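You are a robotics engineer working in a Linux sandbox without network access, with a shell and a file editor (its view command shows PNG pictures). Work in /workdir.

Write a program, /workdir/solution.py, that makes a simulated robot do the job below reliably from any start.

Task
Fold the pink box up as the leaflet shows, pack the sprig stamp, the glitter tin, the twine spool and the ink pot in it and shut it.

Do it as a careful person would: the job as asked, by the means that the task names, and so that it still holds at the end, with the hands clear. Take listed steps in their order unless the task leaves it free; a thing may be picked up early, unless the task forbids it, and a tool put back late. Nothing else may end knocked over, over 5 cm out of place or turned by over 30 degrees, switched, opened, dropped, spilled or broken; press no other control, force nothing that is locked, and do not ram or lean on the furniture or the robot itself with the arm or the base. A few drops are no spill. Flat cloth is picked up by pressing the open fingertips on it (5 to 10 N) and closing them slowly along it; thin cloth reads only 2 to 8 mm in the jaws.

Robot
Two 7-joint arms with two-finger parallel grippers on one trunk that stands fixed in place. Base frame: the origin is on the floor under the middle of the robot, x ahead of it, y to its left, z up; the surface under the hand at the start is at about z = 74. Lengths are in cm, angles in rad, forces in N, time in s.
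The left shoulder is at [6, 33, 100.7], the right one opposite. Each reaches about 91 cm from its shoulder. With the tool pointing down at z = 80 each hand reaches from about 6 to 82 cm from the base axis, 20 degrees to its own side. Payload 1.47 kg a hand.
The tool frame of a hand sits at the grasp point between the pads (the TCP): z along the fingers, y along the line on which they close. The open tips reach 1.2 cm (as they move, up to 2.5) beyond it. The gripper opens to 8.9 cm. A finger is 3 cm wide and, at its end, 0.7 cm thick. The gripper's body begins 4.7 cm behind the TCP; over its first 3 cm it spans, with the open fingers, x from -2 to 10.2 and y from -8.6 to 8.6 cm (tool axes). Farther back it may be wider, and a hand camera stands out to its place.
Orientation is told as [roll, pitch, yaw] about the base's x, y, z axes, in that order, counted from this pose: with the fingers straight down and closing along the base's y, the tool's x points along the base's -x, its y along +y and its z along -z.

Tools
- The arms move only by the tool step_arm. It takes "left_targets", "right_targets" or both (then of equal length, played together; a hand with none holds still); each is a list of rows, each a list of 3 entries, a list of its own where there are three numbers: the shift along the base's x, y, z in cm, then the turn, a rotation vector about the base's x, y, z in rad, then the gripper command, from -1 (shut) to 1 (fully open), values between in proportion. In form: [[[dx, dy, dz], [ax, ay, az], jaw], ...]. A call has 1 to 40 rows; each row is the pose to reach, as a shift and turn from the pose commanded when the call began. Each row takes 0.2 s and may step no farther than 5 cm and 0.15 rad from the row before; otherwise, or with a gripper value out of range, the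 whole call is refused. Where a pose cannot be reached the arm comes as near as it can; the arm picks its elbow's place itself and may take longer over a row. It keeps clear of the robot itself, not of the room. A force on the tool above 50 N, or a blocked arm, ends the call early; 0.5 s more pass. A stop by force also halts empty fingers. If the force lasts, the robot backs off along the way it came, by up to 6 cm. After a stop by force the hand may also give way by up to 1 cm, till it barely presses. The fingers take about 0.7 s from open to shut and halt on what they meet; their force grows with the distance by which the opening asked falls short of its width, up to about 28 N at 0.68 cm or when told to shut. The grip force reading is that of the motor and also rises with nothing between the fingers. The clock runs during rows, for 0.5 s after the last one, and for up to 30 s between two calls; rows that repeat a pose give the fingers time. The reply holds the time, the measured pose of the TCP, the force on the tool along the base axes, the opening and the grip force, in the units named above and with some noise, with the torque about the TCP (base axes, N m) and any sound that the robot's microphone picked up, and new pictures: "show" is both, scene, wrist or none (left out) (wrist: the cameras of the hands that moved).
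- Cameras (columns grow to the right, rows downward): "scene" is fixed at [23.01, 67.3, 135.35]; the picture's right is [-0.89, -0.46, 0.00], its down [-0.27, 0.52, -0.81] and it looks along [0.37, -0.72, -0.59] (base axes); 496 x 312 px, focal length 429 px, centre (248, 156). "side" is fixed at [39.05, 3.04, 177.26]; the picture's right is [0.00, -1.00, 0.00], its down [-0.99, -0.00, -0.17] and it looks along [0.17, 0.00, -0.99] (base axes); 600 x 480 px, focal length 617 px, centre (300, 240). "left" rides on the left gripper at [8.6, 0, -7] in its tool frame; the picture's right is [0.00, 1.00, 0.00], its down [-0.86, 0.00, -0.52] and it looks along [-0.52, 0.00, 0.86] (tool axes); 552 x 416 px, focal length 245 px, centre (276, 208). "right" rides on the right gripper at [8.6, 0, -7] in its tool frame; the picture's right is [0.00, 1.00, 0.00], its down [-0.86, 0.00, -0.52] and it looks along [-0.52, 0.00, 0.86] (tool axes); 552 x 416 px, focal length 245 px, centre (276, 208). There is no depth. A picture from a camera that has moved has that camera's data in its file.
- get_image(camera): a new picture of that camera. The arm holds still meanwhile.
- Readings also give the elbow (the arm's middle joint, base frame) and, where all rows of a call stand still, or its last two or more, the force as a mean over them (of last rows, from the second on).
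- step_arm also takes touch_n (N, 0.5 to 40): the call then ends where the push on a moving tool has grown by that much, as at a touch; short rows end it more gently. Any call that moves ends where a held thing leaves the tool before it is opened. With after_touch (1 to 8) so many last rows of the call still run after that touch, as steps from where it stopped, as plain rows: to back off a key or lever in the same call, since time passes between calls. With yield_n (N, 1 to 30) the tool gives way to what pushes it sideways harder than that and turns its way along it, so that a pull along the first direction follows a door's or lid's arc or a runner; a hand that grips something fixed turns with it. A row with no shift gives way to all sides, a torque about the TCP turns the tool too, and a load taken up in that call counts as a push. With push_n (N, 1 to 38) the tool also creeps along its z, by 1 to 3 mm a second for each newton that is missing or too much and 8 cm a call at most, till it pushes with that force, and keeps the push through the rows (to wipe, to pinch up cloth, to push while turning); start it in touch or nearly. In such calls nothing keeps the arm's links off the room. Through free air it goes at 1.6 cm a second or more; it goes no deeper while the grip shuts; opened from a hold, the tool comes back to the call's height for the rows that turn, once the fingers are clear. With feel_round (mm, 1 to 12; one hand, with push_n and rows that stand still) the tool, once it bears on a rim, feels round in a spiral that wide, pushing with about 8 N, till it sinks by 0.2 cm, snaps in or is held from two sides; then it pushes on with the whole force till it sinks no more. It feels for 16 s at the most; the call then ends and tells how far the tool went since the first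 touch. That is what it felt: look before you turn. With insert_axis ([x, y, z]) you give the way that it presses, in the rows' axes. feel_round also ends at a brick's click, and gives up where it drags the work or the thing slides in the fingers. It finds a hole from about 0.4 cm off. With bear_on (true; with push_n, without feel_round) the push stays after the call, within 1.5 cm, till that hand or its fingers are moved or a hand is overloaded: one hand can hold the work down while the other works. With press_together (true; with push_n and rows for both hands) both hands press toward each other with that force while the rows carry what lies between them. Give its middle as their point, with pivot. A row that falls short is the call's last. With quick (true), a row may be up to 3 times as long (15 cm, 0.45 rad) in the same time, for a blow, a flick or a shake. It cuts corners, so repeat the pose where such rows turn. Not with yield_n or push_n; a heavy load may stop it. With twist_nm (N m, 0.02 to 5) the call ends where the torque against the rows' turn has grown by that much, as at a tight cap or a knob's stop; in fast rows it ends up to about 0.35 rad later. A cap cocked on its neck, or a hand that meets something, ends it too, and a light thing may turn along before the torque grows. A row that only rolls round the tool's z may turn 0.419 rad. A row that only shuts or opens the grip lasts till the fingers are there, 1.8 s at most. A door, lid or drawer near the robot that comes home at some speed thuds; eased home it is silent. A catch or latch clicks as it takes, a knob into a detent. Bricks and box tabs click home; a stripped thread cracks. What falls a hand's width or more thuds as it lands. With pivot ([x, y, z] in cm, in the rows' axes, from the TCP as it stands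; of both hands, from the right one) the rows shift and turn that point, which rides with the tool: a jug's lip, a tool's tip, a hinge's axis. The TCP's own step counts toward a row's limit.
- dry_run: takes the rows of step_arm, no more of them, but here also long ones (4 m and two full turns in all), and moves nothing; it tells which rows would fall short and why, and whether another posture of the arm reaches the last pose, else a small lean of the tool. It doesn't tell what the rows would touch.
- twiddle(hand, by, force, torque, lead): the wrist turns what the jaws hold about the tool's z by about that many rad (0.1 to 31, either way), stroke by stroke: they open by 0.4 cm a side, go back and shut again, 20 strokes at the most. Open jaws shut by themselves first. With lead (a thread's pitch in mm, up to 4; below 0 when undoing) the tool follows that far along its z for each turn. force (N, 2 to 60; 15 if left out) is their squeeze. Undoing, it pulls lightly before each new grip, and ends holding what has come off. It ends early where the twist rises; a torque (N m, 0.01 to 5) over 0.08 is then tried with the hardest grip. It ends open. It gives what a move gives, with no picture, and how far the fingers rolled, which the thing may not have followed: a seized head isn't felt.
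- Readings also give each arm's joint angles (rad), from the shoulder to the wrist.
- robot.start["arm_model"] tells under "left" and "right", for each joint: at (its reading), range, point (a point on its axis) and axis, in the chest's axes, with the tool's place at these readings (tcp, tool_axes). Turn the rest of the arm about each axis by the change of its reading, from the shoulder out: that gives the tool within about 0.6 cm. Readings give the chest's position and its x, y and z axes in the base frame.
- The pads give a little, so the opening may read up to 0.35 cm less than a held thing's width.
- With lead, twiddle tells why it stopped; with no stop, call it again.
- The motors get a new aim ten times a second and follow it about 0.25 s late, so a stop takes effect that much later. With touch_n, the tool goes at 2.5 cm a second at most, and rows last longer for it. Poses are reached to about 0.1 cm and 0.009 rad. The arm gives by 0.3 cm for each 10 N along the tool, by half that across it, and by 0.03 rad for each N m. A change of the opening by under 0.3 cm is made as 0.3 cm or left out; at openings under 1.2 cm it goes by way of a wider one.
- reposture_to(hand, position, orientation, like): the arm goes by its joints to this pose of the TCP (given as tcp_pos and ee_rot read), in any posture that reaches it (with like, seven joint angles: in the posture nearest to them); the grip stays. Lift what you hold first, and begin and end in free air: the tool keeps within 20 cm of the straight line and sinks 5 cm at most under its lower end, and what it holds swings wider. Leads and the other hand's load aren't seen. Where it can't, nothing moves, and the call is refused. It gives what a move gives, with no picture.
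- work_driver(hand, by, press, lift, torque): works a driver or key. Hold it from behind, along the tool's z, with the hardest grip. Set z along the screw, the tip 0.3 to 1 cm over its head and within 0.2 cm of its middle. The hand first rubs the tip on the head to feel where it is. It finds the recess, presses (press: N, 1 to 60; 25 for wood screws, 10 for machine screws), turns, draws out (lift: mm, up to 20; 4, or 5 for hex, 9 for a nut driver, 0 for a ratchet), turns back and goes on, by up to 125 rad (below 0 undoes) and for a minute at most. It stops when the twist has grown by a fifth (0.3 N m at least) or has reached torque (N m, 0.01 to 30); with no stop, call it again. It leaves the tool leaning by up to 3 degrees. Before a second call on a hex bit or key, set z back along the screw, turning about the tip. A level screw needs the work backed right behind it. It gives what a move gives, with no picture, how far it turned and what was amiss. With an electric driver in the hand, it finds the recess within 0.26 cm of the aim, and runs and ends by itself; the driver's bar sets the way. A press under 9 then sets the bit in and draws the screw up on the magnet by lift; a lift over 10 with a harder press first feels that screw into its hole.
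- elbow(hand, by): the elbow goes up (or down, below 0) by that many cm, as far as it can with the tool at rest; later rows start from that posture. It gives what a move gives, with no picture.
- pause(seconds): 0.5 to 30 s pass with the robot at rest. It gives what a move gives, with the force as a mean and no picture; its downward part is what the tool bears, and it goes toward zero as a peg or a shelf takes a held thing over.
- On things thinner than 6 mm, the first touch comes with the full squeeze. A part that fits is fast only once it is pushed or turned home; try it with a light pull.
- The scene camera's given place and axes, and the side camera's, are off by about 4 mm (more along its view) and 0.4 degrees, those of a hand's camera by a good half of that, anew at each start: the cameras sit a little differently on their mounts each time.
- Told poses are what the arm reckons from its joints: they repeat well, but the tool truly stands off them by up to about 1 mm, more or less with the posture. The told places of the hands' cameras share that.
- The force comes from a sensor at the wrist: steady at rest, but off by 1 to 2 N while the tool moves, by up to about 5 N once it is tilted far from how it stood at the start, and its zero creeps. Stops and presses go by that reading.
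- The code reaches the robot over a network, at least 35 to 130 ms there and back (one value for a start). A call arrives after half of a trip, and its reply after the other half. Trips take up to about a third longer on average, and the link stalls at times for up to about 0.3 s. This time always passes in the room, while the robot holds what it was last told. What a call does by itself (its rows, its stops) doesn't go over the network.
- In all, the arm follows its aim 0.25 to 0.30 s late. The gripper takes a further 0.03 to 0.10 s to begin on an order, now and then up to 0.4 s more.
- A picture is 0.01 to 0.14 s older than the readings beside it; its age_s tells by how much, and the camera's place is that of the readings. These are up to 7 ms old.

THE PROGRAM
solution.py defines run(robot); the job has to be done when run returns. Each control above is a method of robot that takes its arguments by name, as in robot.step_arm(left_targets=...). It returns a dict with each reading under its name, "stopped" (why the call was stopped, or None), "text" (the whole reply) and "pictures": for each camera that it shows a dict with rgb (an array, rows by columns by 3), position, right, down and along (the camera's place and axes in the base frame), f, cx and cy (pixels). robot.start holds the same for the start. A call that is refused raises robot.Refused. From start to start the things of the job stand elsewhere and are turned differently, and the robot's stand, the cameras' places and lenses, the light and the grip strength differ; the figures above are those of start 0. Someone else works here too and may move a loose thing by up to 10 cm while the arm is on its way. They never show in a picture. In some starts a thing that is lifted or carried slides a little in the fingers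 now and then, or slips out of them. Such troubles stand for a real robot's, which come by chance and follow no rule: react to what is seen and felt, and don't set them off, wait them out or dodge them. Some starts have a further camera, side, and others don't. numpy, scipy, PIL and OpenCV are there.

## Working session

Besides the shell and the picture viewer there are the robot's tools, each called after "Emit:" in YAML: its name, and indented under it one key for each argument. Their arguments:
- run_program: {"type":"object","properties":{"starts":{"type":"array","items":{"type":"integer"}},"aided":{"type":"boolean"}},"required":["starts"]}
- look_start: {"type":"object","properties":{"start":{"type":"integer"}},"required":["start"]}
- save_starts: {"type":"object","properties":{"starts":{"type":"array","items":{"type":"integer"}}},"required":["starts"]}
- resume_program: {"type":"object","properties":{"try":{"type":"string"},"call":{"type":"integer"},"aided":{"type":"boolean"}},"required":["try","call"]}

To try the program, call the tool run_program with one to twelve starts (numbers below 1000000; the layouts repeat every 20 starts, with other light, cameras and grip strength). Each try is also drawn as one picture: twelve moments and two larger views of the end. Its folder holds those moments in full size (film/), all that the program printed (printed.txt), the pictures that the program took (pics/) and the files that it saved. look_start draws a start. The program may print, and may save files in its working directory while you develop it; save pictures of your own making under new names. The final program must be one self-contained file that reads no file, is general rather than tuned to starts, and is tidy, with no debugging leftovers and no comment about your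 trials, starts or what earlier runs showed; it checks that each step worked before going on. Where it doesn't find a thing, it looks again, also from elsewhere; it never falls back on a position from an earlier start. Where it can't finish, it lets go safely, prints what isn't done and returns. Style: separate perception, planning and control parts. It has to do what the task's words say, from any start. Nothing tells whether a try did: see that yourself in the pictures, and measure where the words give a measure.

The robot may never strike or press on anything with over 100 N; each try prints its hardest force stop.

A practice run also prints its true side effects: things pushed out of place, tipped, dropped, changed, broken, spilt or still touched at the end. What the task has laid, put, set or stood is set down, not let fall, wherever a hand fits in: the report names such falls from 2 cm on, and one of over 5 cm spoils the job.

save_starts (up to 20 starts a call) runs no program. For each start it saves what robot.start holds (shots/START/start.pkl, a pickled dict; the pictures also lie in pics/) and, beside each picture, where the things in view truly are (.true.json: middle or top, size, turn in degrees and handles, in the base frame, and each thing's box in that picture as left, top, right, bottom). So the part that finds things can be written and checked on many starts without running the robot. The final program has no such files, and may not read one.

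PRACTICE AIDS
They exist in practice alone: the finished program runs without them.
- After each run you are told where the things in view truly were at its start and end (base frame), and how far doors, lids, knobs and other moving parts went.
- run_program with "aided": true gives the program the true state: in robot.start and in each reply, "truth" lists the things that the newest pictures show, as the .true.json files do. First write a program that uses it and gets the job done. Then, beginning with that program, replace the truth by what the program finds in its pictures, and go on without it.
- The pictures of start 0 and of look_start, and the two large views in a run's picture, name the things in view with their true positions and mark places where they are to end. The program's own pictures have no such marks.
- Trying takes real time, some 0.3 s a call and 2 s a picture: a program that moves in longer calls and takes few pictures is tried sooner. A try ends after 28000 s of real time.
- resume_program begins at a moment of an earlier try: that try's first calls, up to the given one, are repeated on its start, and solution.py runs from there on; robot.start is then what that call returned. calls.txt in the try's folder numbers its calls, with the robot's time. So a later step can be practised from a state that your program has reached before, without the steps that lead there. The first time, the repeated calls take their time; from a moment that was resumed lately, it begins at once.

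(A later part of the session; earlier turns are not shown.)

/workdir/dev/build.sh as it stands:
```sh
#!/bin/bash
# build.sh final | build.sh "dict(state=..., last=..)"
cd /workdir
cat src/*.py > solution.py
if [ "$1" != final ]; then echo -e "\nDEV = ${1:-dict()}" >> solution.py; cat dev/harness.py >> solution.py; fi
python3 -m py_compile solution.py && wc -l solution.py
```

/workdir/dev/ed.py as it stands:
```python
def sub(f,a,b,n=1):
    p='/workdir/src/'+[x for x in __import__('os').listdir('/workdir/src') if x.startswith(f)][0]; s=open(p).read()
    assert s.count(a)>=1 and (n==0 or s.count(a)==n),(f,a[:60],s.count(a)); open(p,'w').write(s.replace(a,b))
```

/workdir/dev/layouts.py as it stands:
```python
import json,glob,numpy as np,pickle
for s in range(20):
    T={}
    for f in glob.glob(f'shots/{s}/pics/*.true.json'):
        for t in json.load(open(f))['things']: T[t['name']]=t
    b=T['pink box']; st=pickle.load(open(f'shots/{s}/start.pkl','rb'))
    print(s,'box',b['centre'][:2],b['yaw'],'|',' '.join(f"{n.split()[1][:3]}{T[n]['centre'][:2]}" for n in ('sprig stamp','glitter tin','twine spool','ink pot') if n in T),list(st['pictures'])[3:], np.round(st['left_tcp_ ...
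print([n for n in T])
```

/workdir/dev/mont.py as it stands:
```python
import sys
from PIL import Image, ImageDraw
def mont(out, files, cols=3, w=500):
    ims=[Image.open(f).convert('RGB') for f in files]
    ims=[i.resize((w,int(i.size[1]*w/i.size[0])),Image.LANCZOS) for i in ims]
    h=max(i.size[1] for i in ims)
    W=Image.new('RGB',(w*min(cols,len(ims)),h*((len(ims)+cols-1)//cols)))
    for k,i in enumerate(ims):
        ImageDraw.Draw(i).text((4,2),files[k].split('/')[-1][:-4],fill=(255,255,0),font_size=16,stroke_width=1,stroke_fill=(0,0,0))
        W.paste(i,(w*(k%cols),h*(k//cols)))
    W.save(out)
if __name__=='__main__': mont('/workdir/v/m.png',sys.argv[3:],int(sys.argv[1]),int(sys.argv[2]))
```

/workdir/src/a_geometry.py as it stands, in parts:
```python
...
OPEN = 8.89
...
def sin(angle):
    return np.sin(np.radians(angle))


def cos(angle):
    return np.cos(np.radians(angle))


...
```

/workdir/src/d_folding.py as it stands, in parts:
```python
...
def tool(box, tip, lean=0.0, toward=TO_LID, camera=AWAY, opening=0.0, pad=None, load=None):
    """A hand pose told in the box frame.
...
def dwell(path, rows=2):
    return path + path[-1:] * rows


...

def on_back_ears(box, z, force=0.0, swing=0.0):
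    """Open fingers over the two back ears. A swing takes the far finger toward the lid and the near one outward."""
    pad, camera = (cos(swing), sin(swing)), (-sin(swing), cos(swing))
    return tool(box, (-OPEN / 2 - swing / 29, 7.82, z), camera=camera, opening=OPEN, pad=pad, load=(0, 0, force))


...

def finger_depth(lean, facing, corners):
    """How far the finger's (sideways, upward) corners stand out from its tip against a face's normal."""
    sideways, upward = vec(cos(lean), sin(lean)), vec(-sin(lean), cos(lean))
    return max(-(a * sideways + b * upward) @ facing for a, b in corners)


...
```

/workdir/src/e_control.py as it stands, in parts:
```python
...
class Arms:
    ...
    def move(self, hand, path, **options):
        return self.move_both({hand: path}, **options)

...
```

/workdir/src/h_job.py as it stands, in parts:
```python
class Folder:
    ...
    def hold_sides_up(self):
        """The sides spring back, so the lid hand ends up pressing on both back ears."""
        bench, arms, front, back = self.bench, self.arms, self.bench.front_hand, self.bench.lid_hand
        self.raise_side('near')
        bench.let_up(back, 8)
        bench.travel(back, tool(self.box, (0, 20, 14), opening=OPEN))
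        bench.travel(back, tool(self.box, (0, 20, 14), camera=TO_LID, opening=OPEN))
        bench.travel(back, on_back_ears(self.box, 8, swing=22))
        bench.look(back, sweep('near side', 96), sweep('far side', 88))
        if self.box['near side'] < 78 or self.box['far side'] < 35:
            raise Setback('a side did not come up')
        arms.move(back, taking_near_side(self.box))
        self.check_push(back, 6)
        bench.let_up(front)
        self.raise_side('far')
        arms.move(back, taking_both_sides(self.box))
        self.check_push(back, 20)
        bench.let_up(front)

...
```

```bash
cd /workdir; head -12 runs/077_start2/printed.txt | cut -c1-200;  python3 dev/mont.py 3 480 $(ls runs/077_start2/pics/*right.png | tail -3)
```

```text
  look v1 c179 L ag 1.00 sd 0.08 err uv [-0.03  0.4 ] yaw -0.3 wall_top=15/32 inner_wall=16/1 Fside=61/? Nside=93/92 ±1 ±5
near tip [-1.07  9.42  4.19] w 8.89 f [-2.  -0.8  8.3] strain [-1.6 -0.5  8.5]
  look v2 c184 F ag 1.00 sd 0.05 err uv [-0.2 -0. ] yaw -0.3 wall_top=15/32 inner_wall=16/1 Fside=54/? ±1
far up tip [-1.    9.82  4.17] w 8.89 f [-1.7 -0.9  7.8] strain [-1.4 -0.4  8.1]
over tip [-0.8   7.84  4.01] w 8.89 f [-0.7  0.2  5.3] strain [-1.1 -0.1  4.9]
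roll -2 tip [-0.75  7.9   3.92] w 8.89 f [-0.2 -0.1  5.8] strain [-1.1  1.   6.6]
roll -4 tip [-0.69  7.85  3.8 ] w 8.89 f [0.1 0.5 7.1] strain [0.1 0.1 6.5]
roll -6 tip [-0.62  7.85  3.68] w 8.89 f [ 0.8 -0.3  6.7] strain [ 1.3 -0.2  6.6]
roll -8 tip [-0.52  7.81  3.67] w 8.89 f [1.5 0.4 9. ] strain [ 2.3 -0.4  8.6]
z 4.1 tip [-0.52  7.78  3.64] w 8.89 f [-0.3  1.3 16.6] strain [ 1.8 -0.4 16.1]
z 4.0 tip [-0.57  7.73  3.6 ] w 8.89 f [-1.   1.1 23.4] strain [ 0.4 -0.4 23.7]
z 3.9 tip [-0.57  7.71  3.58] w 8.89 f [-2.8  1.  29.1] strain [-0.3 -0.1 30.5]
```

View /workdir/v/m.png

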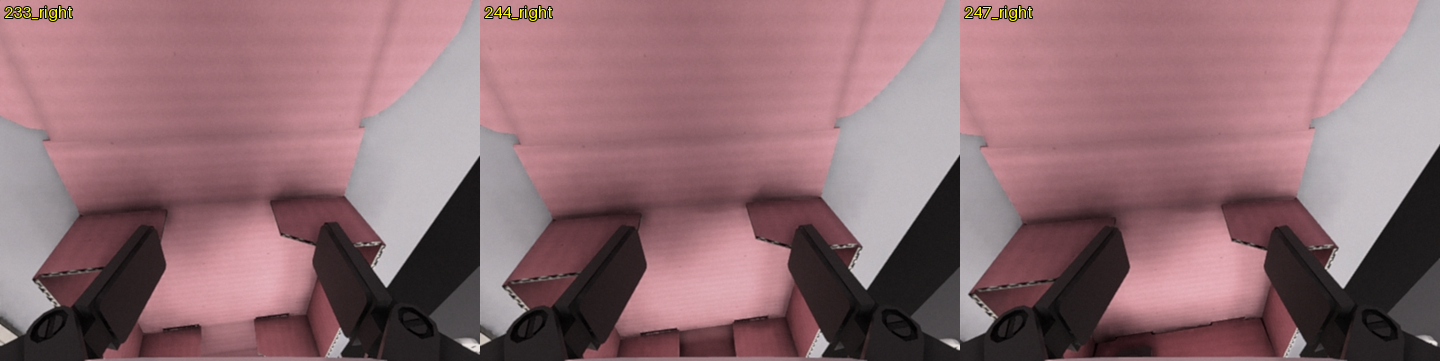

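```bash
cd /workdir; python3 - <<'E'
exec(open('/workdir/dev/ed.py').read())
s = open('src/d_folding.py').read()
a, b = s.index('def on_back_ears'), s.index('def finger_depth')
s = s[:a] + '''def on_back_ears(box, z, force=0.0, swing=22.0, roll=0.0):
    """Open fingers, the near one on its back ear. The far one is swung toward the lid and rolled up."""
    pad, camera = (cos(swing), sin(swing)), (-sin(swing), cos(swing))
    return tool(box, (-5.0, 7.82, z), roll, pad, camera, OPEN, pad, (0, 0, force))


def taking_near_side(box):
    stages = [(6, 0), (5, 0), (4.7, 0), (4.5, 0), (4.35, 3), (4.3, 6), (4.2, 8)]
    return dwell([on_back_ears(box, z, force) for z, force in stages])


def taking_both_sides(box):
    """The far finger swings over its ear and rolls down on it. So rolled, the near finger does not curl."""
    turns = [(22, 2), (22, 4), (15, 4), (7, 4), (0, 4), (0, 1), (0, -2), (0, -5), (0, -8)]
    return dwell([on_back_ears(box, 4.2, 8, *turn) for turn in turns]
                 + [on_back_ears(box, z, force, 0, -8) for z, force in ((4.1, 14), (4.0, 20), (3.9, 24))])


''' + s[b:]
open('src/d_folding.py', 'w').write(s)
sub('h', "on_back_ears(self.box, 8, swing=22))", "on_back_ears(self.box, 8))")
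sub('h', """        arms.move(back, taking_near_side(self.box))
""", """        seen = self.box
        arms.move(back, taking_near_side(seen))
""")
sub('h', "taking_both_sides(self.box))", "taking_both_sides(seen))")
E
grep -v "reposture" runs/070_start19/log.txt | cut -c1-220 | head -30; cat src/c_planning.py
```

```text
== 0 lay the blank square (call 1, t 1)
   [5] left hand out of reach, approached as far as the arm can: row 1
   [7] right hand out of reach, approached as far as the arm can: row 1
  survey v2 box [44.7 11. ] 235.1 err uv [0.03 0.2 ] yaw 0.1  spo[ 52. -34.]e0.3/0.90 tin[69. 31.]e0.4/0.85 sta[ 50. -13.]e0.1/0.77 pot[56. 36.]e0.2/0.77
  pick v3 right twine spool [ 51.97 -34.57] yaw 328 tilt 0 w 3.33 [-0.03  0.03]
  pick v4 right sprig stamp [ 49.49 -13.37] yaw 50 tilt 0 w 4.00 [-0.01  0.23]
Could not lay the blank square yet: there is no free place for the sprig stamp
   [116] right hand out of reach, approached as far as the arm can: row 1
== 0 lay the blank square (call 117, t 75)
  survey v6 box [44.7 11.1] 235.1 err uv [0.01 0.17] yaw 0.1  spo[ 57. -36.]e0.4/0.87 tin[69. 31.]e0.3/0.87 sta[ 49. -13.]e0.2/0.86 pot[56. 36.]e0.2/0.78
Could not lay the blank square yet: the fingers did not close on the sprig stamp
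   [130] right hand out of reach, approached as far as the arm can: row 1
== 0 lay the blank square (call 132, t 96)
  survey v9 box [44.7 11. ] 235.0 err uv [0.04 0.17] yaw 0.0  spo[ 57. -36.]e0.4/0.89 sta[ 45. -22.]e0.3/0.87 tin[69. 31.]e0.4/0.84 pot[56. 36.]e0.2/0.75
  pick v10 right sprig stamp [ 45.45 -21.94] yaw 51 tilt 0 w 4.00 [0.15 0.36]
Could not lay the blank square yet: there is no free place for the sprig stamp
   [227] right hand out of reach, approached as far as the arm can: row 1
== 0 lay the blank square (call 229, t 141)
  survey v12 box [44.7 11. ] 235.1 err uv [0.04 0.19] yaw 0.1  spo[ 57. -36.]e0.4/0.89 tin[69. 31.]e0.3/0.87 pot[56. 36.]e0.2/0.77 sta[ 45. -22.]e0.2/0.65
  pick v13 right sprig stamp [ 45.39 -21.8 ] yaw 52 tilt 0 w 4.00 [0.09 0.4 ]
Could not lay the blank square yet: there is no free place for the sprig stamp
   [324] right hand out of reach, approached as far as the arm can: row 1
== 0 lay the blank square (call 326, t 186)
  survey v15 box [44.8 11. ] 235.1 err uv [0.08 0.16] yaw 0.1  spo[ 57. -36.]e0.4/0.87 tin[69. 31.]e0.4/0.85 pot[56. 36.]e0.2/0.77 sta[ 45. -22.]e0.1/0.61
  pick v16 right sprig stamp [ 45.25 -21.73] yaw 54 tilt 0 w 4.00 [0.05 0.37]
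Could not lay the blank square yet: there is no free place for the sprig stamp
   [421] right hand out of reach, approached as far as the arm can: row 1
end call 423 t 231 views 16


# ======================================================================================
# Planning: travel and the items
# ======================================================================================

Grasp = namedtuple('Grasp', 'yaw tilt width')


def heading(rotation, hand):
    """The tool's turn about the vertical, counted within the range of that hand's wrist."""
    _, _, z, w = Rotation.from_matrix(rotation @ TOOL_DOWN).as_quat()
    return HANDS[hand] * ((HANDS[hand] * np.degrees(2 * np.arctan2(z, w)) + 50) % 360 - 50)


def orientation(yaw, pitch=0.0):
    return about_z(yaw) @ spin((0, np.radians(pitch), 0)) @ TOOL_DOWN


def between(hand, start, end):
    """A straight way to a pose that turns the wrist the way round that it can go."""
    yaws = [heading(pose.rotation, hand) for pose in (start, end)]
    leans = [turn_between(TOOL_DOWN, about_z(-yaw) @ pose.rotation) for yaw, pose in zip(yaws, (start, end))]
    count = 1 + int(max(abs(yaws[1] - yaws[0]) / 7.5, np.linalg.norm(end.position - start.position) / 3.5))
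    return [Pose(start.position + (end.position - start.position) * t,
                 about_z(yaws[0] + (yaws[1] - yaws[0]) * t) @ spin(leans[0] + (leans[1] - leans[0]) * t) @ TOOL_DOWN,
                 end.opening) for t in np.arange(1, count + 1) / count]


def through(hand, poses):
    legs = [(start, end) for start, end in zip(poses, poses[1:])
            if not (np.allclose(start.position, end.position) and np.allclose(start.rotation, end.rotation))]
    return [pose for leg in legs for pose in between(hand, *leg)] or poses[-1:]


def shifted(pose, shift):
    return pose._replace(position=pose.position + shift, load=None)


def at_height(pose, height):
    """The pose raised, where it is lower, to a height above the table."""
    return shifted(pose, UP * max(0.0, TABLE_Z + height - pose.position[2]))


def rest_pose(hand):
    """Out of the way, with the camera over the table's near edge and a view of that half of it."""
    return Pose(vec(40, 27 * HANDS[hand], TABLE_Z + 36), orientation(10 * HANDS[hand], 8), OPEN)


class Obstacles:
    """What a hand has to keep clear of."""

    def __init__(self, room, box, items=()):
        self.room = room
        shares = np.linspace(0, 1, 12)[:, None, None]
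        clouds = []
        for outline in box.outlines().values():
            rim = (outline + (np.roll(outline, -1, 0) - outline) * shares).reshape(-1, 3)
            clouds += [outline.mean(0) + (rim - outline.mean(0)) * k for k in (1.0, 0.75, 0.5, 0.25)]
        for item in items:
            shape = ITEMS[item.name]
            clouds += [item.position + footprint(shape, item.yaw) + UP * shape.height * k for k in (0.5, 1.0)]
        points = np.vstack(clouds)
        self.tree = cKDTree(np.vstack([points[points[:, 2] > TABLE_Z + 0.5], np.zeros((1, 3))]))

    def clearance(self, poses):
        points = np.vstack([part for pose in poses for part in hand_parts(pose)])
        return min(self.room.distance(points).min(), self.tree.query(points, distance_upper_bound=5.0)[0].min())

    def clearest(self, ways, enough=2.0):
        """The first of the ways that is clear enough, or else the clearest."""
        clearances = []
        for way in ways:
            clearances.append(self.clearance(way))
            if clearances[-1] >= enough:
                break
        return ways[int(np.argmax(clearances))]


def travel_path(hand, start, goal, obstacles):
    """Up, across and down to a pose, as low as is clear; where need be, in front of the leaflet."""
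    front = obstacles.room.leaflet.origin[0] - 12
    ways = []
    for height in (12, 18, 26):
        top, over = at_height(start, height), at_height(goal, height)
        for detour in ([], [shifted(pose, vec(min(0.0, front - pose.position[0]), 0, 0)) for pose in (top, over)]):
            ways.append(through(hand, [top] + detour + [over]))
    way = obstacles.clearest(ways)
    lift = [at_height(start, way[0].position[2] - TABLE_Z)] if start.position[2] < TABLE_Z + 11 else []
    return lift + way + between(hand, way[-1], goal)


def grasp_pose(grasp, place, slack=0.0, height=0.0):
    """The hand round an item whose foot is at a place, the lowest finger corner just off the surface."""
    rotation = orientation(grasp.yaw, grasp.tilt)
    along = rotation[:, 2]
    tip = place + along * (1, 1, 0) + UP * (0.35 + 1.55 * abs(sin(grasp.tilt)) + height)
    return Pose(tip - along * tip_reach(grasp.width), rotation, float(np.clip(grasp.width + slack, 0, OPEN)))


def grasp_choices(hand, item, shoulder, obstacles):
    """Grasps that keep clear, the upright ones first. A tilt leans the hand back toward its shoulder."""
    shape = ITEMS[item.name]
    bearing = np.degrees(np.arctan2(*(item.position - shoulder)[1::-1]))
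    if shape.round:
        turns = [(bearing + 15 * k, shape.width) for k in range(24)]
    else:
        turns = [(item.yaw + 90 * k, shape.length if k % 2 else shape.width) for k in range(4)]
    choices = []
    for yaw, width in turns:
        facing = cos(yaw - bearing)
        twist = HANDS[hand] * (heading(orientation(yaw), hand) - bearing)
        for tilt in (0, 10, 20, 30, 40, 50) if abs(facing) > 0.45 else (0,):
            grasp = Grasp(yaw, -tilt * np.sign(facing), width)
            pose = grasp_pose(grasp, item.position, 2.4)
            if np.vstack(hand_parts(pose)[4:])[:, 2].min() > TABLE_Z + 1.5:
                room = min(obstacles.clearance([pose, shifted(pose, 6 * UP)]), 2.0)
                if room > 0.5:
                    cost = tilt + 8 * (2 - room) + abs(twist - 35) / 30 + 20 * (width > shape.width)
                    choices.append((cost, grasp))
    return [grasp for _, grasp in sorted(choices)]


def carry_path(hand, start, goal, obstacles):
    """A low way for a held item: straight, or out to the side and along a lane nearer to the robot.

    It leads over the top only where no low way is clear.
    """
    room, s = obstacles.room, HANDS[hand]
    ways = [between(hand, start, goal)]
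    for out in (-99, 30, 35, 40):
        wide = shifted(start, vec(0, s * max(0.0, out - s * start.position[1]), 0))
        for lane in (room.leaflet.origin[0] - 11, min(goal.position[0], start.position[0]), room.edge + 4):
            first, second = (shifted(pose, vec(min(0.0, lane - pose.position[0]), 0, 0)) for pose in (wide, goal))
            for rotation in (start.rotation, goal.rotation, TOOL_DOWN):
                ways.append(through(hand, [start, wide, first, first._replace(rotation=rotation),
                                           second._replace(rotation=rotation), second, goal]))
    at_ends = obstacles.clearance([start, goal]) - 0.2
    low = obstacles.clearest(ways, min(at_ends, 1.8))
    high = [through(hand, [start, at_height(start, z), at_height(goal, z), goal]) for z in (12, 20, 28)]
    return obstacles.clearest([low] + high, min(at_ends, 0.9))


BLANK_MIDDLE = 6.9
WORK_ZONE = [(-17.5, 17.5, -17, 38), (-10, 10, -21, 0), (-4, 7, -24, 43.5)]


def work_place(box, room):
    """The box square to the table, between the near edge and the leaflet, where both hands reach all of it."""
    side = np.sign(sin(box['yaw']))
    strip = room.leaflet.origin[0] - room.edge
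    x = room.edge + np.clip(min(0.48 * strip, 54 - room.edge), 14.2, 20)
    return box.having({'x': x, 'y': -side * np.interp(x, (44, 56), (BLANK_MIDDLE, 3.0)),
                       'yaw': box['yaw'] + wrap(90 * side - box['yaw'])})


def slide_stages(box, goal):
    """The box on its way to a place: it turns about the blank's middle first, then it shifts."""
    middle = box.to_world((0, BLANK_MIDDLE, 0))
    turned = []
    for yaw in np.linspace(box['yaw'], goal['yaw'], 2 + int(abs(goal['yaw'] - box['yaw']) / 4))[1:]:
        x, y, _ = middle - BLANK_MIDDLE * vec(cos(yaw), sin(yaw), 0)
        turned.append(box.having({'x': x, 'y': y, 'yaw': yaw}))
    start = turned[-1].origin
    count = 2 + int(np.linalg.norm(goal.origin - start) / 1.2)
    return turned + [goal.having({'x': x, 'y': y}) for x, y, _ in np.linspace(start, goal.origin, count)[1:]]


def room_to_spare(points, box, goal):
    """How far points on the table are from all that the blank sweeps and the hands need at its place."""
    def outside(local, u0, u1, v0, v1):
        u, v = local[..., 0], local[..., 1]
        return np.hypot(np.maximum(0, np.maximum(u0 - u, u - u1)), np.maximum(0, np.maximum(v0 - v, v - v1)))

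    gaps = [outside(goal.to_box(points), *zone) for zone in WORK_ZONE]
    gaps += [outside(stage.to_box(points), *zone) for stage in [box] + slide_stages(box, goal)
             for zone in ((-13.6, 13.6, -14, 27.5), (-9, 9, -18.3, 32))]
    return np.min(gaps, 0)


def is_in_the_way(item, box, goal):
    return room_to_spare(item.position, box, goal) < ITEMS[item.name].length / 2


def parking_places(hand, item, others, room, box, goal, reach=74.5):
    """Free places on a hand's side of the table, the best first: roomy, near by and not far out."""
    places = block((room.edge + 5, reach), HANDS[hand] * vec(15, 54), (TABLE_Z, TABLE_Z), 1.5)[::2]
    places = places[[room.on_table(place, 3.5) for place in places]]
    spare = np.minimum(room_to_spare(places, box, goal), room.distance(places) - 4)
    for other in others:
        spare = np.minimum(spare, np.linalg.norm(places - other.position, axis=1) - 4)
    cost = (np.linalg.norm(places - item.position, axis=1) + 20 * np.maximum(0, 5.5 - spare)
            + 5 * np.maximum(0, places[:, 0] - 66))
    order = np.argsort(cost)
    return places[order][spare[order] > ITEMS[item.name].length / 2 + 0.5]
```

```bash
cd /workdir; dev/build.sh "dict(retries=0, last=0, dry=True)"; python3 dev/layouts.py 2>/dev/null | tail -22
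```

```text
2212 solution.py
0 box [54.3, -2.1] 157.0 | sta[63.8, -23.6] tin[68.3, 29.3] spo[73.9, -31.1] pot[59.1, 29.6] ['side'] [ 43.  17. 108.] [ 41. -21. 108.]
1 box [50.2, 6.5] 174.0 | sta[46.7, -33.4] tin[70.8, 35.1] spo[65.7, -11.8] pot[83.6, 27.0] ['side'] [ 44.  23. 104.] [ 59. -25.  98.]
2 box [45.3, 9.8] -165.0 | sta[57.6, -39.5] tin[73.2, 34.6] spo[66.6, -26.3] pot[49.7, 40.0] ['side'] [ 42.  21. 108.] [ 45. -10.  98.]
3 box [48.9, 0.7] 9.0 | sta[74.0, -37.1] tin[68.0, 3.6] spo[54.7, -28.9] pot[71.4, 31.8] ['side'] [44. 13. 99.] [ 43. -18. 105.]
4 box [46.2, 12.5] 180.0 | sta[50.7, -25.9] tin[54.2, 34.6] spo[60.2, -28.7] pot[51.9, 42.0] ['side'] [ 45.  35. 104.] [ 38. -10. 107.]
5 box [51.8, 15.5] -179.0 | sta[55.8, -28.5] tin[77.4, 23.5] spo[73.5, -31.7] pot[59.2, 40.3] ['side'] [ 39.  25. 106.] [ 45. -10.  98.]
6 box [43.4, 7.6] 167.0 | sta[51.2, -28.5] tin[33.1, 27.0] spo[58.2, -26.9] pot[66.3, 33.3] ['side'] [ 48.  24. 101.] [ 45. -12.  98.]
7 box [39.0, -2.5] 173.0 | sta[56.5, 0.8] tin[60.8, 34.0] spo[52.6, -20.1] pot[45.7, 31.7] ['side'] [44. 30. 98.] [ 37. -11. 108.]
8 box [46.4, 11.1] 143.0 | sta[60.8, -29.8] tin[74.5, 34.5] spo[45.4, -23.0] pot[60.5, 29.6] ['side'] [ 47.  25. 102.] [ 38. -10. 108.]
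9 box [41.5, 0.2] -19.0 | sta[55.9, -16.9] tin[78.2, 25.5] spo[34.7, -27.8] pot[57.9, 34.9] ['side'] [ 46.  27. 100.] [ 44. -15. 104.]
10 box [56.8, 12.9] -177.0 | sta[67.4, -38.0] tin[60.8, 41.2] spo[68.7, -28.4] pot[93.1, 31.7] ['side'] [ 40.  24. 108.] [ 44. -14.  99.]
11 box [52.7, 14.3] -164.0 | sta[50.0, -22.8] tin[67.6, 40.5] spo[59.0, -23.0] pot[69.3, 21.2] ['side'] [ 39.  25. 107.] [ 44. -15. 104.]
12 box [41.0, 4.2] -175.0 | sta[56.5, -31.7] tin[38.3, 29.3] spo[70.1, -28.7] pot[63.0, 28.6] ['side'] [ 43.  16. 102.] [ 43. -16. 107.]
13 box [59.0, 4.8] 144.0 | sta[65.7, -34.3] tin[80.9, 36.6] spo[77.8, -20.0] pot[54.8, 32.2] ['side'] [ 42.  20. 103.] [ 43. -16. 103.]
14 box [39.6, 3.2] 167.0 | sta[57.0, -10.3] tin[49.1, 38.8] spo[49.8, -32.1] pot[70.4, 30.8] ['side'] [ 41.  22. 106.] [ 43. -17. 101.]
15 box [43.3, -9.5] -15.0 | sta[73.8, -35.5] tin[65.5, 24.0] spo[40.3, -34.8] pot[34.9, 27.0] ['side'] [ 37.  12. 107.] [ 46. -26.  98.]
16 box [51.3, 2.7] -151.0 | sta[53.0, -34.4] tin[62.7, 27.7] spo[82.8, -28.2] pot[56.0, 34.1] ['side'] [ 42.  19. 107.] [ 47. -17. 101.]
17 box [44.1, 12.4] -176.0 | sta[42.3, -30.4] tin[69.9, 36.5] spo[63.1, -19.6] pot[54.5, 39.3] ['side'] [ 42.  20. 106.] [ 38. -10. 107.]
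18 box [56.9, 2.7] -1.0 | sta[51.1, -21.6] tin[64.2, 42.8] spo[60.4, -42.9] pot[72.1, 37.4] ['side'] [ 43.  17. 108.] [ 45. -13. 102.]
19 box [44.8, 11.2] 145.0 | sta[49.5, -13.6] tin[68.2, 31.0] spo[52.0, -34.6] pot[55.8, 35.9] ['side'] [ 40.  23. 108.] [ 37. -14. 108.]
['pink box', 'sprig stamp', 'pink box inside', 'glitter tin', 'twine spool', 'ink pot', 'pink box left lid wing', 'pink box right front ear', 'pink box right side', 'pink box lid', 'pink box lid flap', 'pink box front wall', 'pink box wall top', 'pink box inner wall', 'pink box left back ear', 'pink box back wall']
```

Emit:
run_program:
  starts: [19]
  aided: true

```text
start 19: the program ran to its end; ended at 73 s after 117 calls; force stops 0; side effects: none; picture: runs/078_start19/film.png
truly, at the start (base frame, cm): pink box middle [44.8, 11.2, 74.1], turned 145.0 degrees; sprig stamp middle [49.5, -13.6, 75.1], turned 138.0 degrees; pink box inside top [44.7, 11.0, 74.3], turned 145.0 degrees; glitter tin middle [68.2, 31.0, 75.0], turned 69.0 degrees; twine spool middle [52.0, -34.6, 75.0], turned -147.0 degrees; ink pot middle [55.8, 35.9, 75.0], turned 144.0 degrees; pink box left lid wing middle [41.1, -11.4, 74.1], turned to 0.0 degrees (shut 90.0, open 0.0); pink box right front ear middle [42.0, 26.2, 74.1], turned to -0.0 degrees (shut 90.0, open 0.0); pink box right side middle [35.8, 17.4, 74.1], turned to 0.0 degrees (shut 90.0, open 0.0); pink box lid middle [33.1, -5.5, 74.1], turned to -0.0 degrees (shut 90.0, open 0.0); pink box lid flap middle [27.7, -13.2, 74.1], turned to 0.0 degrees (shut 90.0, open 0.0); pink box front wall middle [50.7, 19.7, 74.1], turned to -0.0 degrees (shut 90.0, open 0.0); pink box wall top middle [52.2, 21.8, 74.1], turned to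 -0.0 degrees (shut 90.0, open 0.0); pink box inner wall middle [53.7, 23.9, 74.1], turned to 0.0 degrees (shut 90.0, open 0.0); pink box left back ear middle [47.7, -3.6, 74.1], turned to 0.0 degrees (shut 90.0, open 0.0); pink box back wall middle [38.8, 2.6, 74.1], turned to -0.0 degrees (shut 90.0, open 0.0)
truly, at the end (base frame, cm): pink box middle [44.8, 11.2, 74.1], turned 145.0 degrees; sprig stamp middle [49.5, -13.6, 75.1], turned 140.0 degrees; pink box inside top [44.7, 11.0, 74.3], turned 145.0 degrees; glitter tin middle [68.2, 31.0, 75.0], turned 69.0 degrees; twine spool middle [56.7, -36.5, 75.0], turned -147.0 degrees; ink pot middle [55.8, 35.9, 75.0], turned 144.0 degrees; pink box right front ear middle [42.0, 26.2, 74.1], turned to -0.0 degrees (shut 90.0, open 0.0); pink box right side middle [35.8, 17.4, 74.1], turned to 0.0 degrees (shut 90.0, open 0.0); pink box front wall middle [50.7, 19.7, 74.1], turned to -0.0 degrees (shut 90.0, open 0.0); pink box wall top middle [52.2, 21.8, 74.1], turned to -0.0 degrees (shut 90.0, open 0.0); pink box inner wall middle [53.7, 23.9, 74.1], turned to 0.0 degrees (shut 90.0, open 0.0); pink box left lid wing middle [41.1, -11.4, 74.1], turned to 0.0 degrees (shut 90.0, open 0.0); pink box lid flap middle [27.7, -13.2, 74.1], turned to 0.0 degrees (shut 90.0, open 0.0); pink box right back ear middle [29.9, 8.9, 74.1], turned to 0.0 degrees (shut 90.0, open 0.0); pink box lid middle [33.1, -5.5, 74.1], turned to -0.0 degrees (shut 90.0, open 0.0); pink box left front ear middle [59.8, 13.7, 74.1], turned to -0.0 degrees (shut 90.0, open 0.0)
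truly, parts that move: pink box left lid wing turns from 90 (shut) to 0 (open) degrees: 0 at the start, 0 to 0 on the way, 0 at the end; pink box right front ear turns from 90 (shut) to 0 (open) degrees: -0 at the start, -0 to -0 on the way, -0 at the end; pink box right side turns from 90 (shut) to 0 (open) degrees: 0 at the start, 0 to 0 on the way, 0 at the end; pink box lid turns from 90 (shut) to 0 (open) degrees: -0 at the start, -0 to -0 on the way, -0 at the end; pink box lid flap turns from 90 (shut) to 0 (open) degrees: 0 at the start, 0 to 0 on the way, 0 at the end; pink box front wall turns from 90 (shut) to 0 (open) degrees: -0 at the start, -0 to -0 on the way, -0 at the end; pink box wall top turns from 90 (shut) to 0 (open) degrees: -0 at the start, -0 to -0 on the way, -0 at the end; pink box inner wall turns from 90 (shut) to 0 (open) degrees: 0 at the start, 0 to 0 on the way, 0 at the end
Could not lay the blank square yet: there is no free place for the sprig stamp
end call 117 t 72 views 4
```

```bash
cd /workdir; grep -v reposture runs/078_start19/log.txt | cut -c1-250 | uniq -c | head -40
```

```text
      1 == 0 lay the blank square (call 1, t 1)
      2    dry: every row is in reach
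      1    [5] left hand out of reach, approached as far as the arm can: row 1
      1    [7] right hand out of reach, approached as far as the arm can: row 1
      1   survey v2 box [44.7 11. ] 235.1 err uv [0.04 0.2 ] yaw 0.1  spo[ 52. -34.]e0.3/0.89 tin[69. 31.]e0.4/0.88 sta[ 50. -13.]e0.1/0.79 pot[56. 36.]e0.1/0.76
      1    dry: every row is in reach
      1   pick v3 right twine spool [ 51.98 -34.54] yaw 328 tilt 0 w 3.33 [-0.02  0.06]
      3    dry: every row is in reach
      1   pick v4 right sprig stamp [ 49.5  -13.35] yaw 50 tilt 0 w 4.00 [0.   0.25]
      1    dry: right hand would fall short: row 9, 10 (row 9: joint 2, 7 at its end (1 is at the shoulder); short by 3.3 cm and 0.0 rad; another posture of the arm reaches the last pose)
      2    dry: right hand would fall short: row 2, 3, 4, 5, 6, 7, 8, 9, 10, 11, 12, 13 (row 2: joint 7 at its end (1 is at the shoulder); short by 0.3 cm and 0.07 rad; another posture of the arm reaches the last pose)
      1    dry: right hand would fall short: row 5, 6, 7, 8, 9, 10 (row 5: joint 7 at its end (1 is at the shoulder); short by 2.7 cm and 0.052 rad; another posture of the arm reaches the last pose)
      1    dry: right hand would fall short: row 6, 7, 8, 9, 10 (row 6: joint 7 at its end (1 is at the shoulder); short by 1.6 cm and 0.0 rad; another posture of the arm reaches the last pose)
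      2    dry: right hand would fall short: row 2, 3, 4, 5, 6, 7, 8, 9, 10, 11, 12, 13 (row 2: joint 7 at its end (1 is at the shoulder); short by 0.5 cm and 0.105 rad; another posture of the arm reaches the last pose)
      1    dry: right hand would fall short: row 3, 4, 5, 6, 7, 8, 9, 10 (row 3: joint 7 at its end (1 is at the shoulder); short by 0.4 cm and 0.017 rad; another posture of the arm reaches the last pose)
      1    dry: right hand would fall short: row 6, 7, 8, 9, 10 (row 6: joint 7 at its end (1 is at the shoulder); short by 0.8 cm and 0.0 rad; another posture of the arm reaches the last pose)
      1    dry: right hand would fall short: row 2, 3, 4, 5, 6, 7, 8, 9, 10, 11, 12, 13 (row 2: joint 7 at its end (1 is at the shoulder); short by 0.4 cm and 0.087 rad; another posture of the arm reaches the last pose)
      1    dry: right hand would fall short: row 2, 3, 4, 5, 6, 7, 8, 9, 10, 11, 12, 13 (row 2: joint 7 at its end (1 is at the shoulder); short by 0.5 cm and 0.087 rad; another posture of the arm reaches the last pose)
      1    dry: right hand would fall short: row 4, 5, 6, 7, 8, 9, 10 (row 4: joint 7 at its end (1 is at the shoulder); short by 2.9 cm and 0.07 rad; another posture of the arm reaches the last pose)
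      1    dry: right hand would fall short: row 6, 7, 8, 9, 10 (row 6: joint 7 at its end (1 is at the shoulder); short by 0.5 cm and 0.0 rad; another posture of the arm reaches the last pose)
      2    dry: right hand would fall short: row 2, 3, 4, 5, 6, 7, 8, 9, 10, 11, 12, 13 (row 2: joint 7 at its end (1 is at the shoulder); short by 0.5 cm and 0.087 rad; another posture of the arm reaches the last pose)
      1    dry: right hand would fall short: row 4, 5, 6, 7, 8, 9, 10 (row 4: joint 7 at its end (1 is at the shoulder); short by 2.9 cm and 0.052 rad; another posture of the arm reaches the last pose)
      1    dry: right hand would fall short: row 7, 8, 9, 10 (row 7: joint 7 at its end (1 is at the shoulder); short by 3.2 cm and 0.017 rad; another posture of the arm reaches the last pose)
      1    dry: right hand would fall short: row 2, 3, 4, 5, 6, 7, 8, 9, 10, 11, 12, 13 (row 2: joint 7 at its end (1 is at the shoulder); short by 0.3 cm and 0.087 rad; another posture of the arm reaches the last pose)
      1    dry: right hand would fall short: row 2, 3, 4, 5, 6, 7, 8, 9, 10, 11, 12, 13 (row 2: joint 7 at its end (1 is at the shoulder); short by 0.5 cm and 0.087 rad; another posture of the arm reaches the last pose)
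      1    dry: right hand would fall short: row 4, 5, 6, 7, 8, 9, 10 (row 4: joint 7 at its end (1 is at the shoulder); short by 2.8 cm and 0.052 rad; another posture of the arm reaches the last pose)
      1    dry: right hand would fall short: row 8, 9 (row 8: joint 7 at its end (1 is at the shoulder); short by 3.2 cm and 0.017 rad; another posture of the arm reaches the last pose)
      2    dry: right hand would fall short: row 2, 3, 4, 5, 6, 7, 8, 9, 10, 11, 12, 13 (row 2: joint 7 at its end (1 is at the shoulder); short by 0.3 cm and 0.07 rad; another posture of the arm reaches the last pose)
      1    dry: right hand would fall short: row 4, 5, 6, 7, 8, 9 (row 4: joint 7 at its end (1 is at the shoulder); short by 1.0 cm and 0.035 rad; another posture of the arm reaches the last pose)
      1    dry: right hand would fall short: row 9, 10 (row 9: joint 2, 7 at its end (1 is at the shoulder); short by 3.5 cm and 0.0 rad; another posture of the arm reaches the last pose)
      2    dry: right hand would fall short: row 2, 3, 4, 5, 6, 7, 8, 9, 10, 11, 12, 13 (row 2: joint 7 at its end (1 is at the shoulder); short by 0.3 cm and 0.07 rad; another posture of the arm reaches the last pose)
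      1    dry: right hand would fall short: row 5, 6, 7, 8, 9, 10 (row 5: joint 7 at its end (1 is at the shoulder); short by 2.0 cm and 0.052 rad; another posture of the arm reaches the last pose)
      1    dry: right hand would fall short: row 6, 7, 8, 9, 10 (row 6: joint 7 at its end (1 is at the shoulder); short by 2.9 cm and 0.0 rad; another posture of the arm reaches the last pose)
      2    dry: right hand would fall short: row 2, 3, 4, 5, 6, 7, 8, 9, 10, 11, 12, 13 (row 2: joint 7 at its end (1 is at the shoulder); short by 0.5 cm and 0.105 rad; another posture of the arm reaches the last pose)
      1    dry: right hand would fall short: row 3, 4, 5, 6, 7, 8, 9, 10 (row 3: joint 7 at its end (1 is at the shoulder); short by 0.7 cm and 0.017 rad; another posture of the arm reaches the last pose)
      1    dry: right hand would fall short: row 8, 9, 10 (row 8: joint 7 at its end (1 is at the shoulder); short by 1.9 cm and 0.0 rad; another posture of the arm reaches the last pose)
      1    dry: right hand would fall short: row 2, 3, 4, 5, 6, 7, 8, 9, 10, 11, 12, 13 (row 2: joint 7 at its end (1 is at the shoulder); short by 0.3 cm and 0.07 rad; another posture of the arm reaches the last pose)
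      1    dry: right hand would fall short: row 2, 3, 4, 5, 6, 7, 8, 9, 10, 11, 12, 13 (row 2: joint 7 at its end (1 is at the shoulder); short by 0.4 cm and 0.07 rad; another posture of the arm reaches the last pose)
      1    dry: right hand would fall short: row 5, 6, 7, 8, 9, 10 (row 5: joint 7 at its end (1 is at the shoulder); short by 3.1 cm and 0.052 rad; another posture of the arm reaches the last pose)
      1    dry: right hand would fall short: row 6, 7, 8, 9, 10 (row 6: joint 7 at its end (1 is at the shoulder); short by 1.1 cm and 0.035 rad; another posture of the arm reaches the last pose)
```

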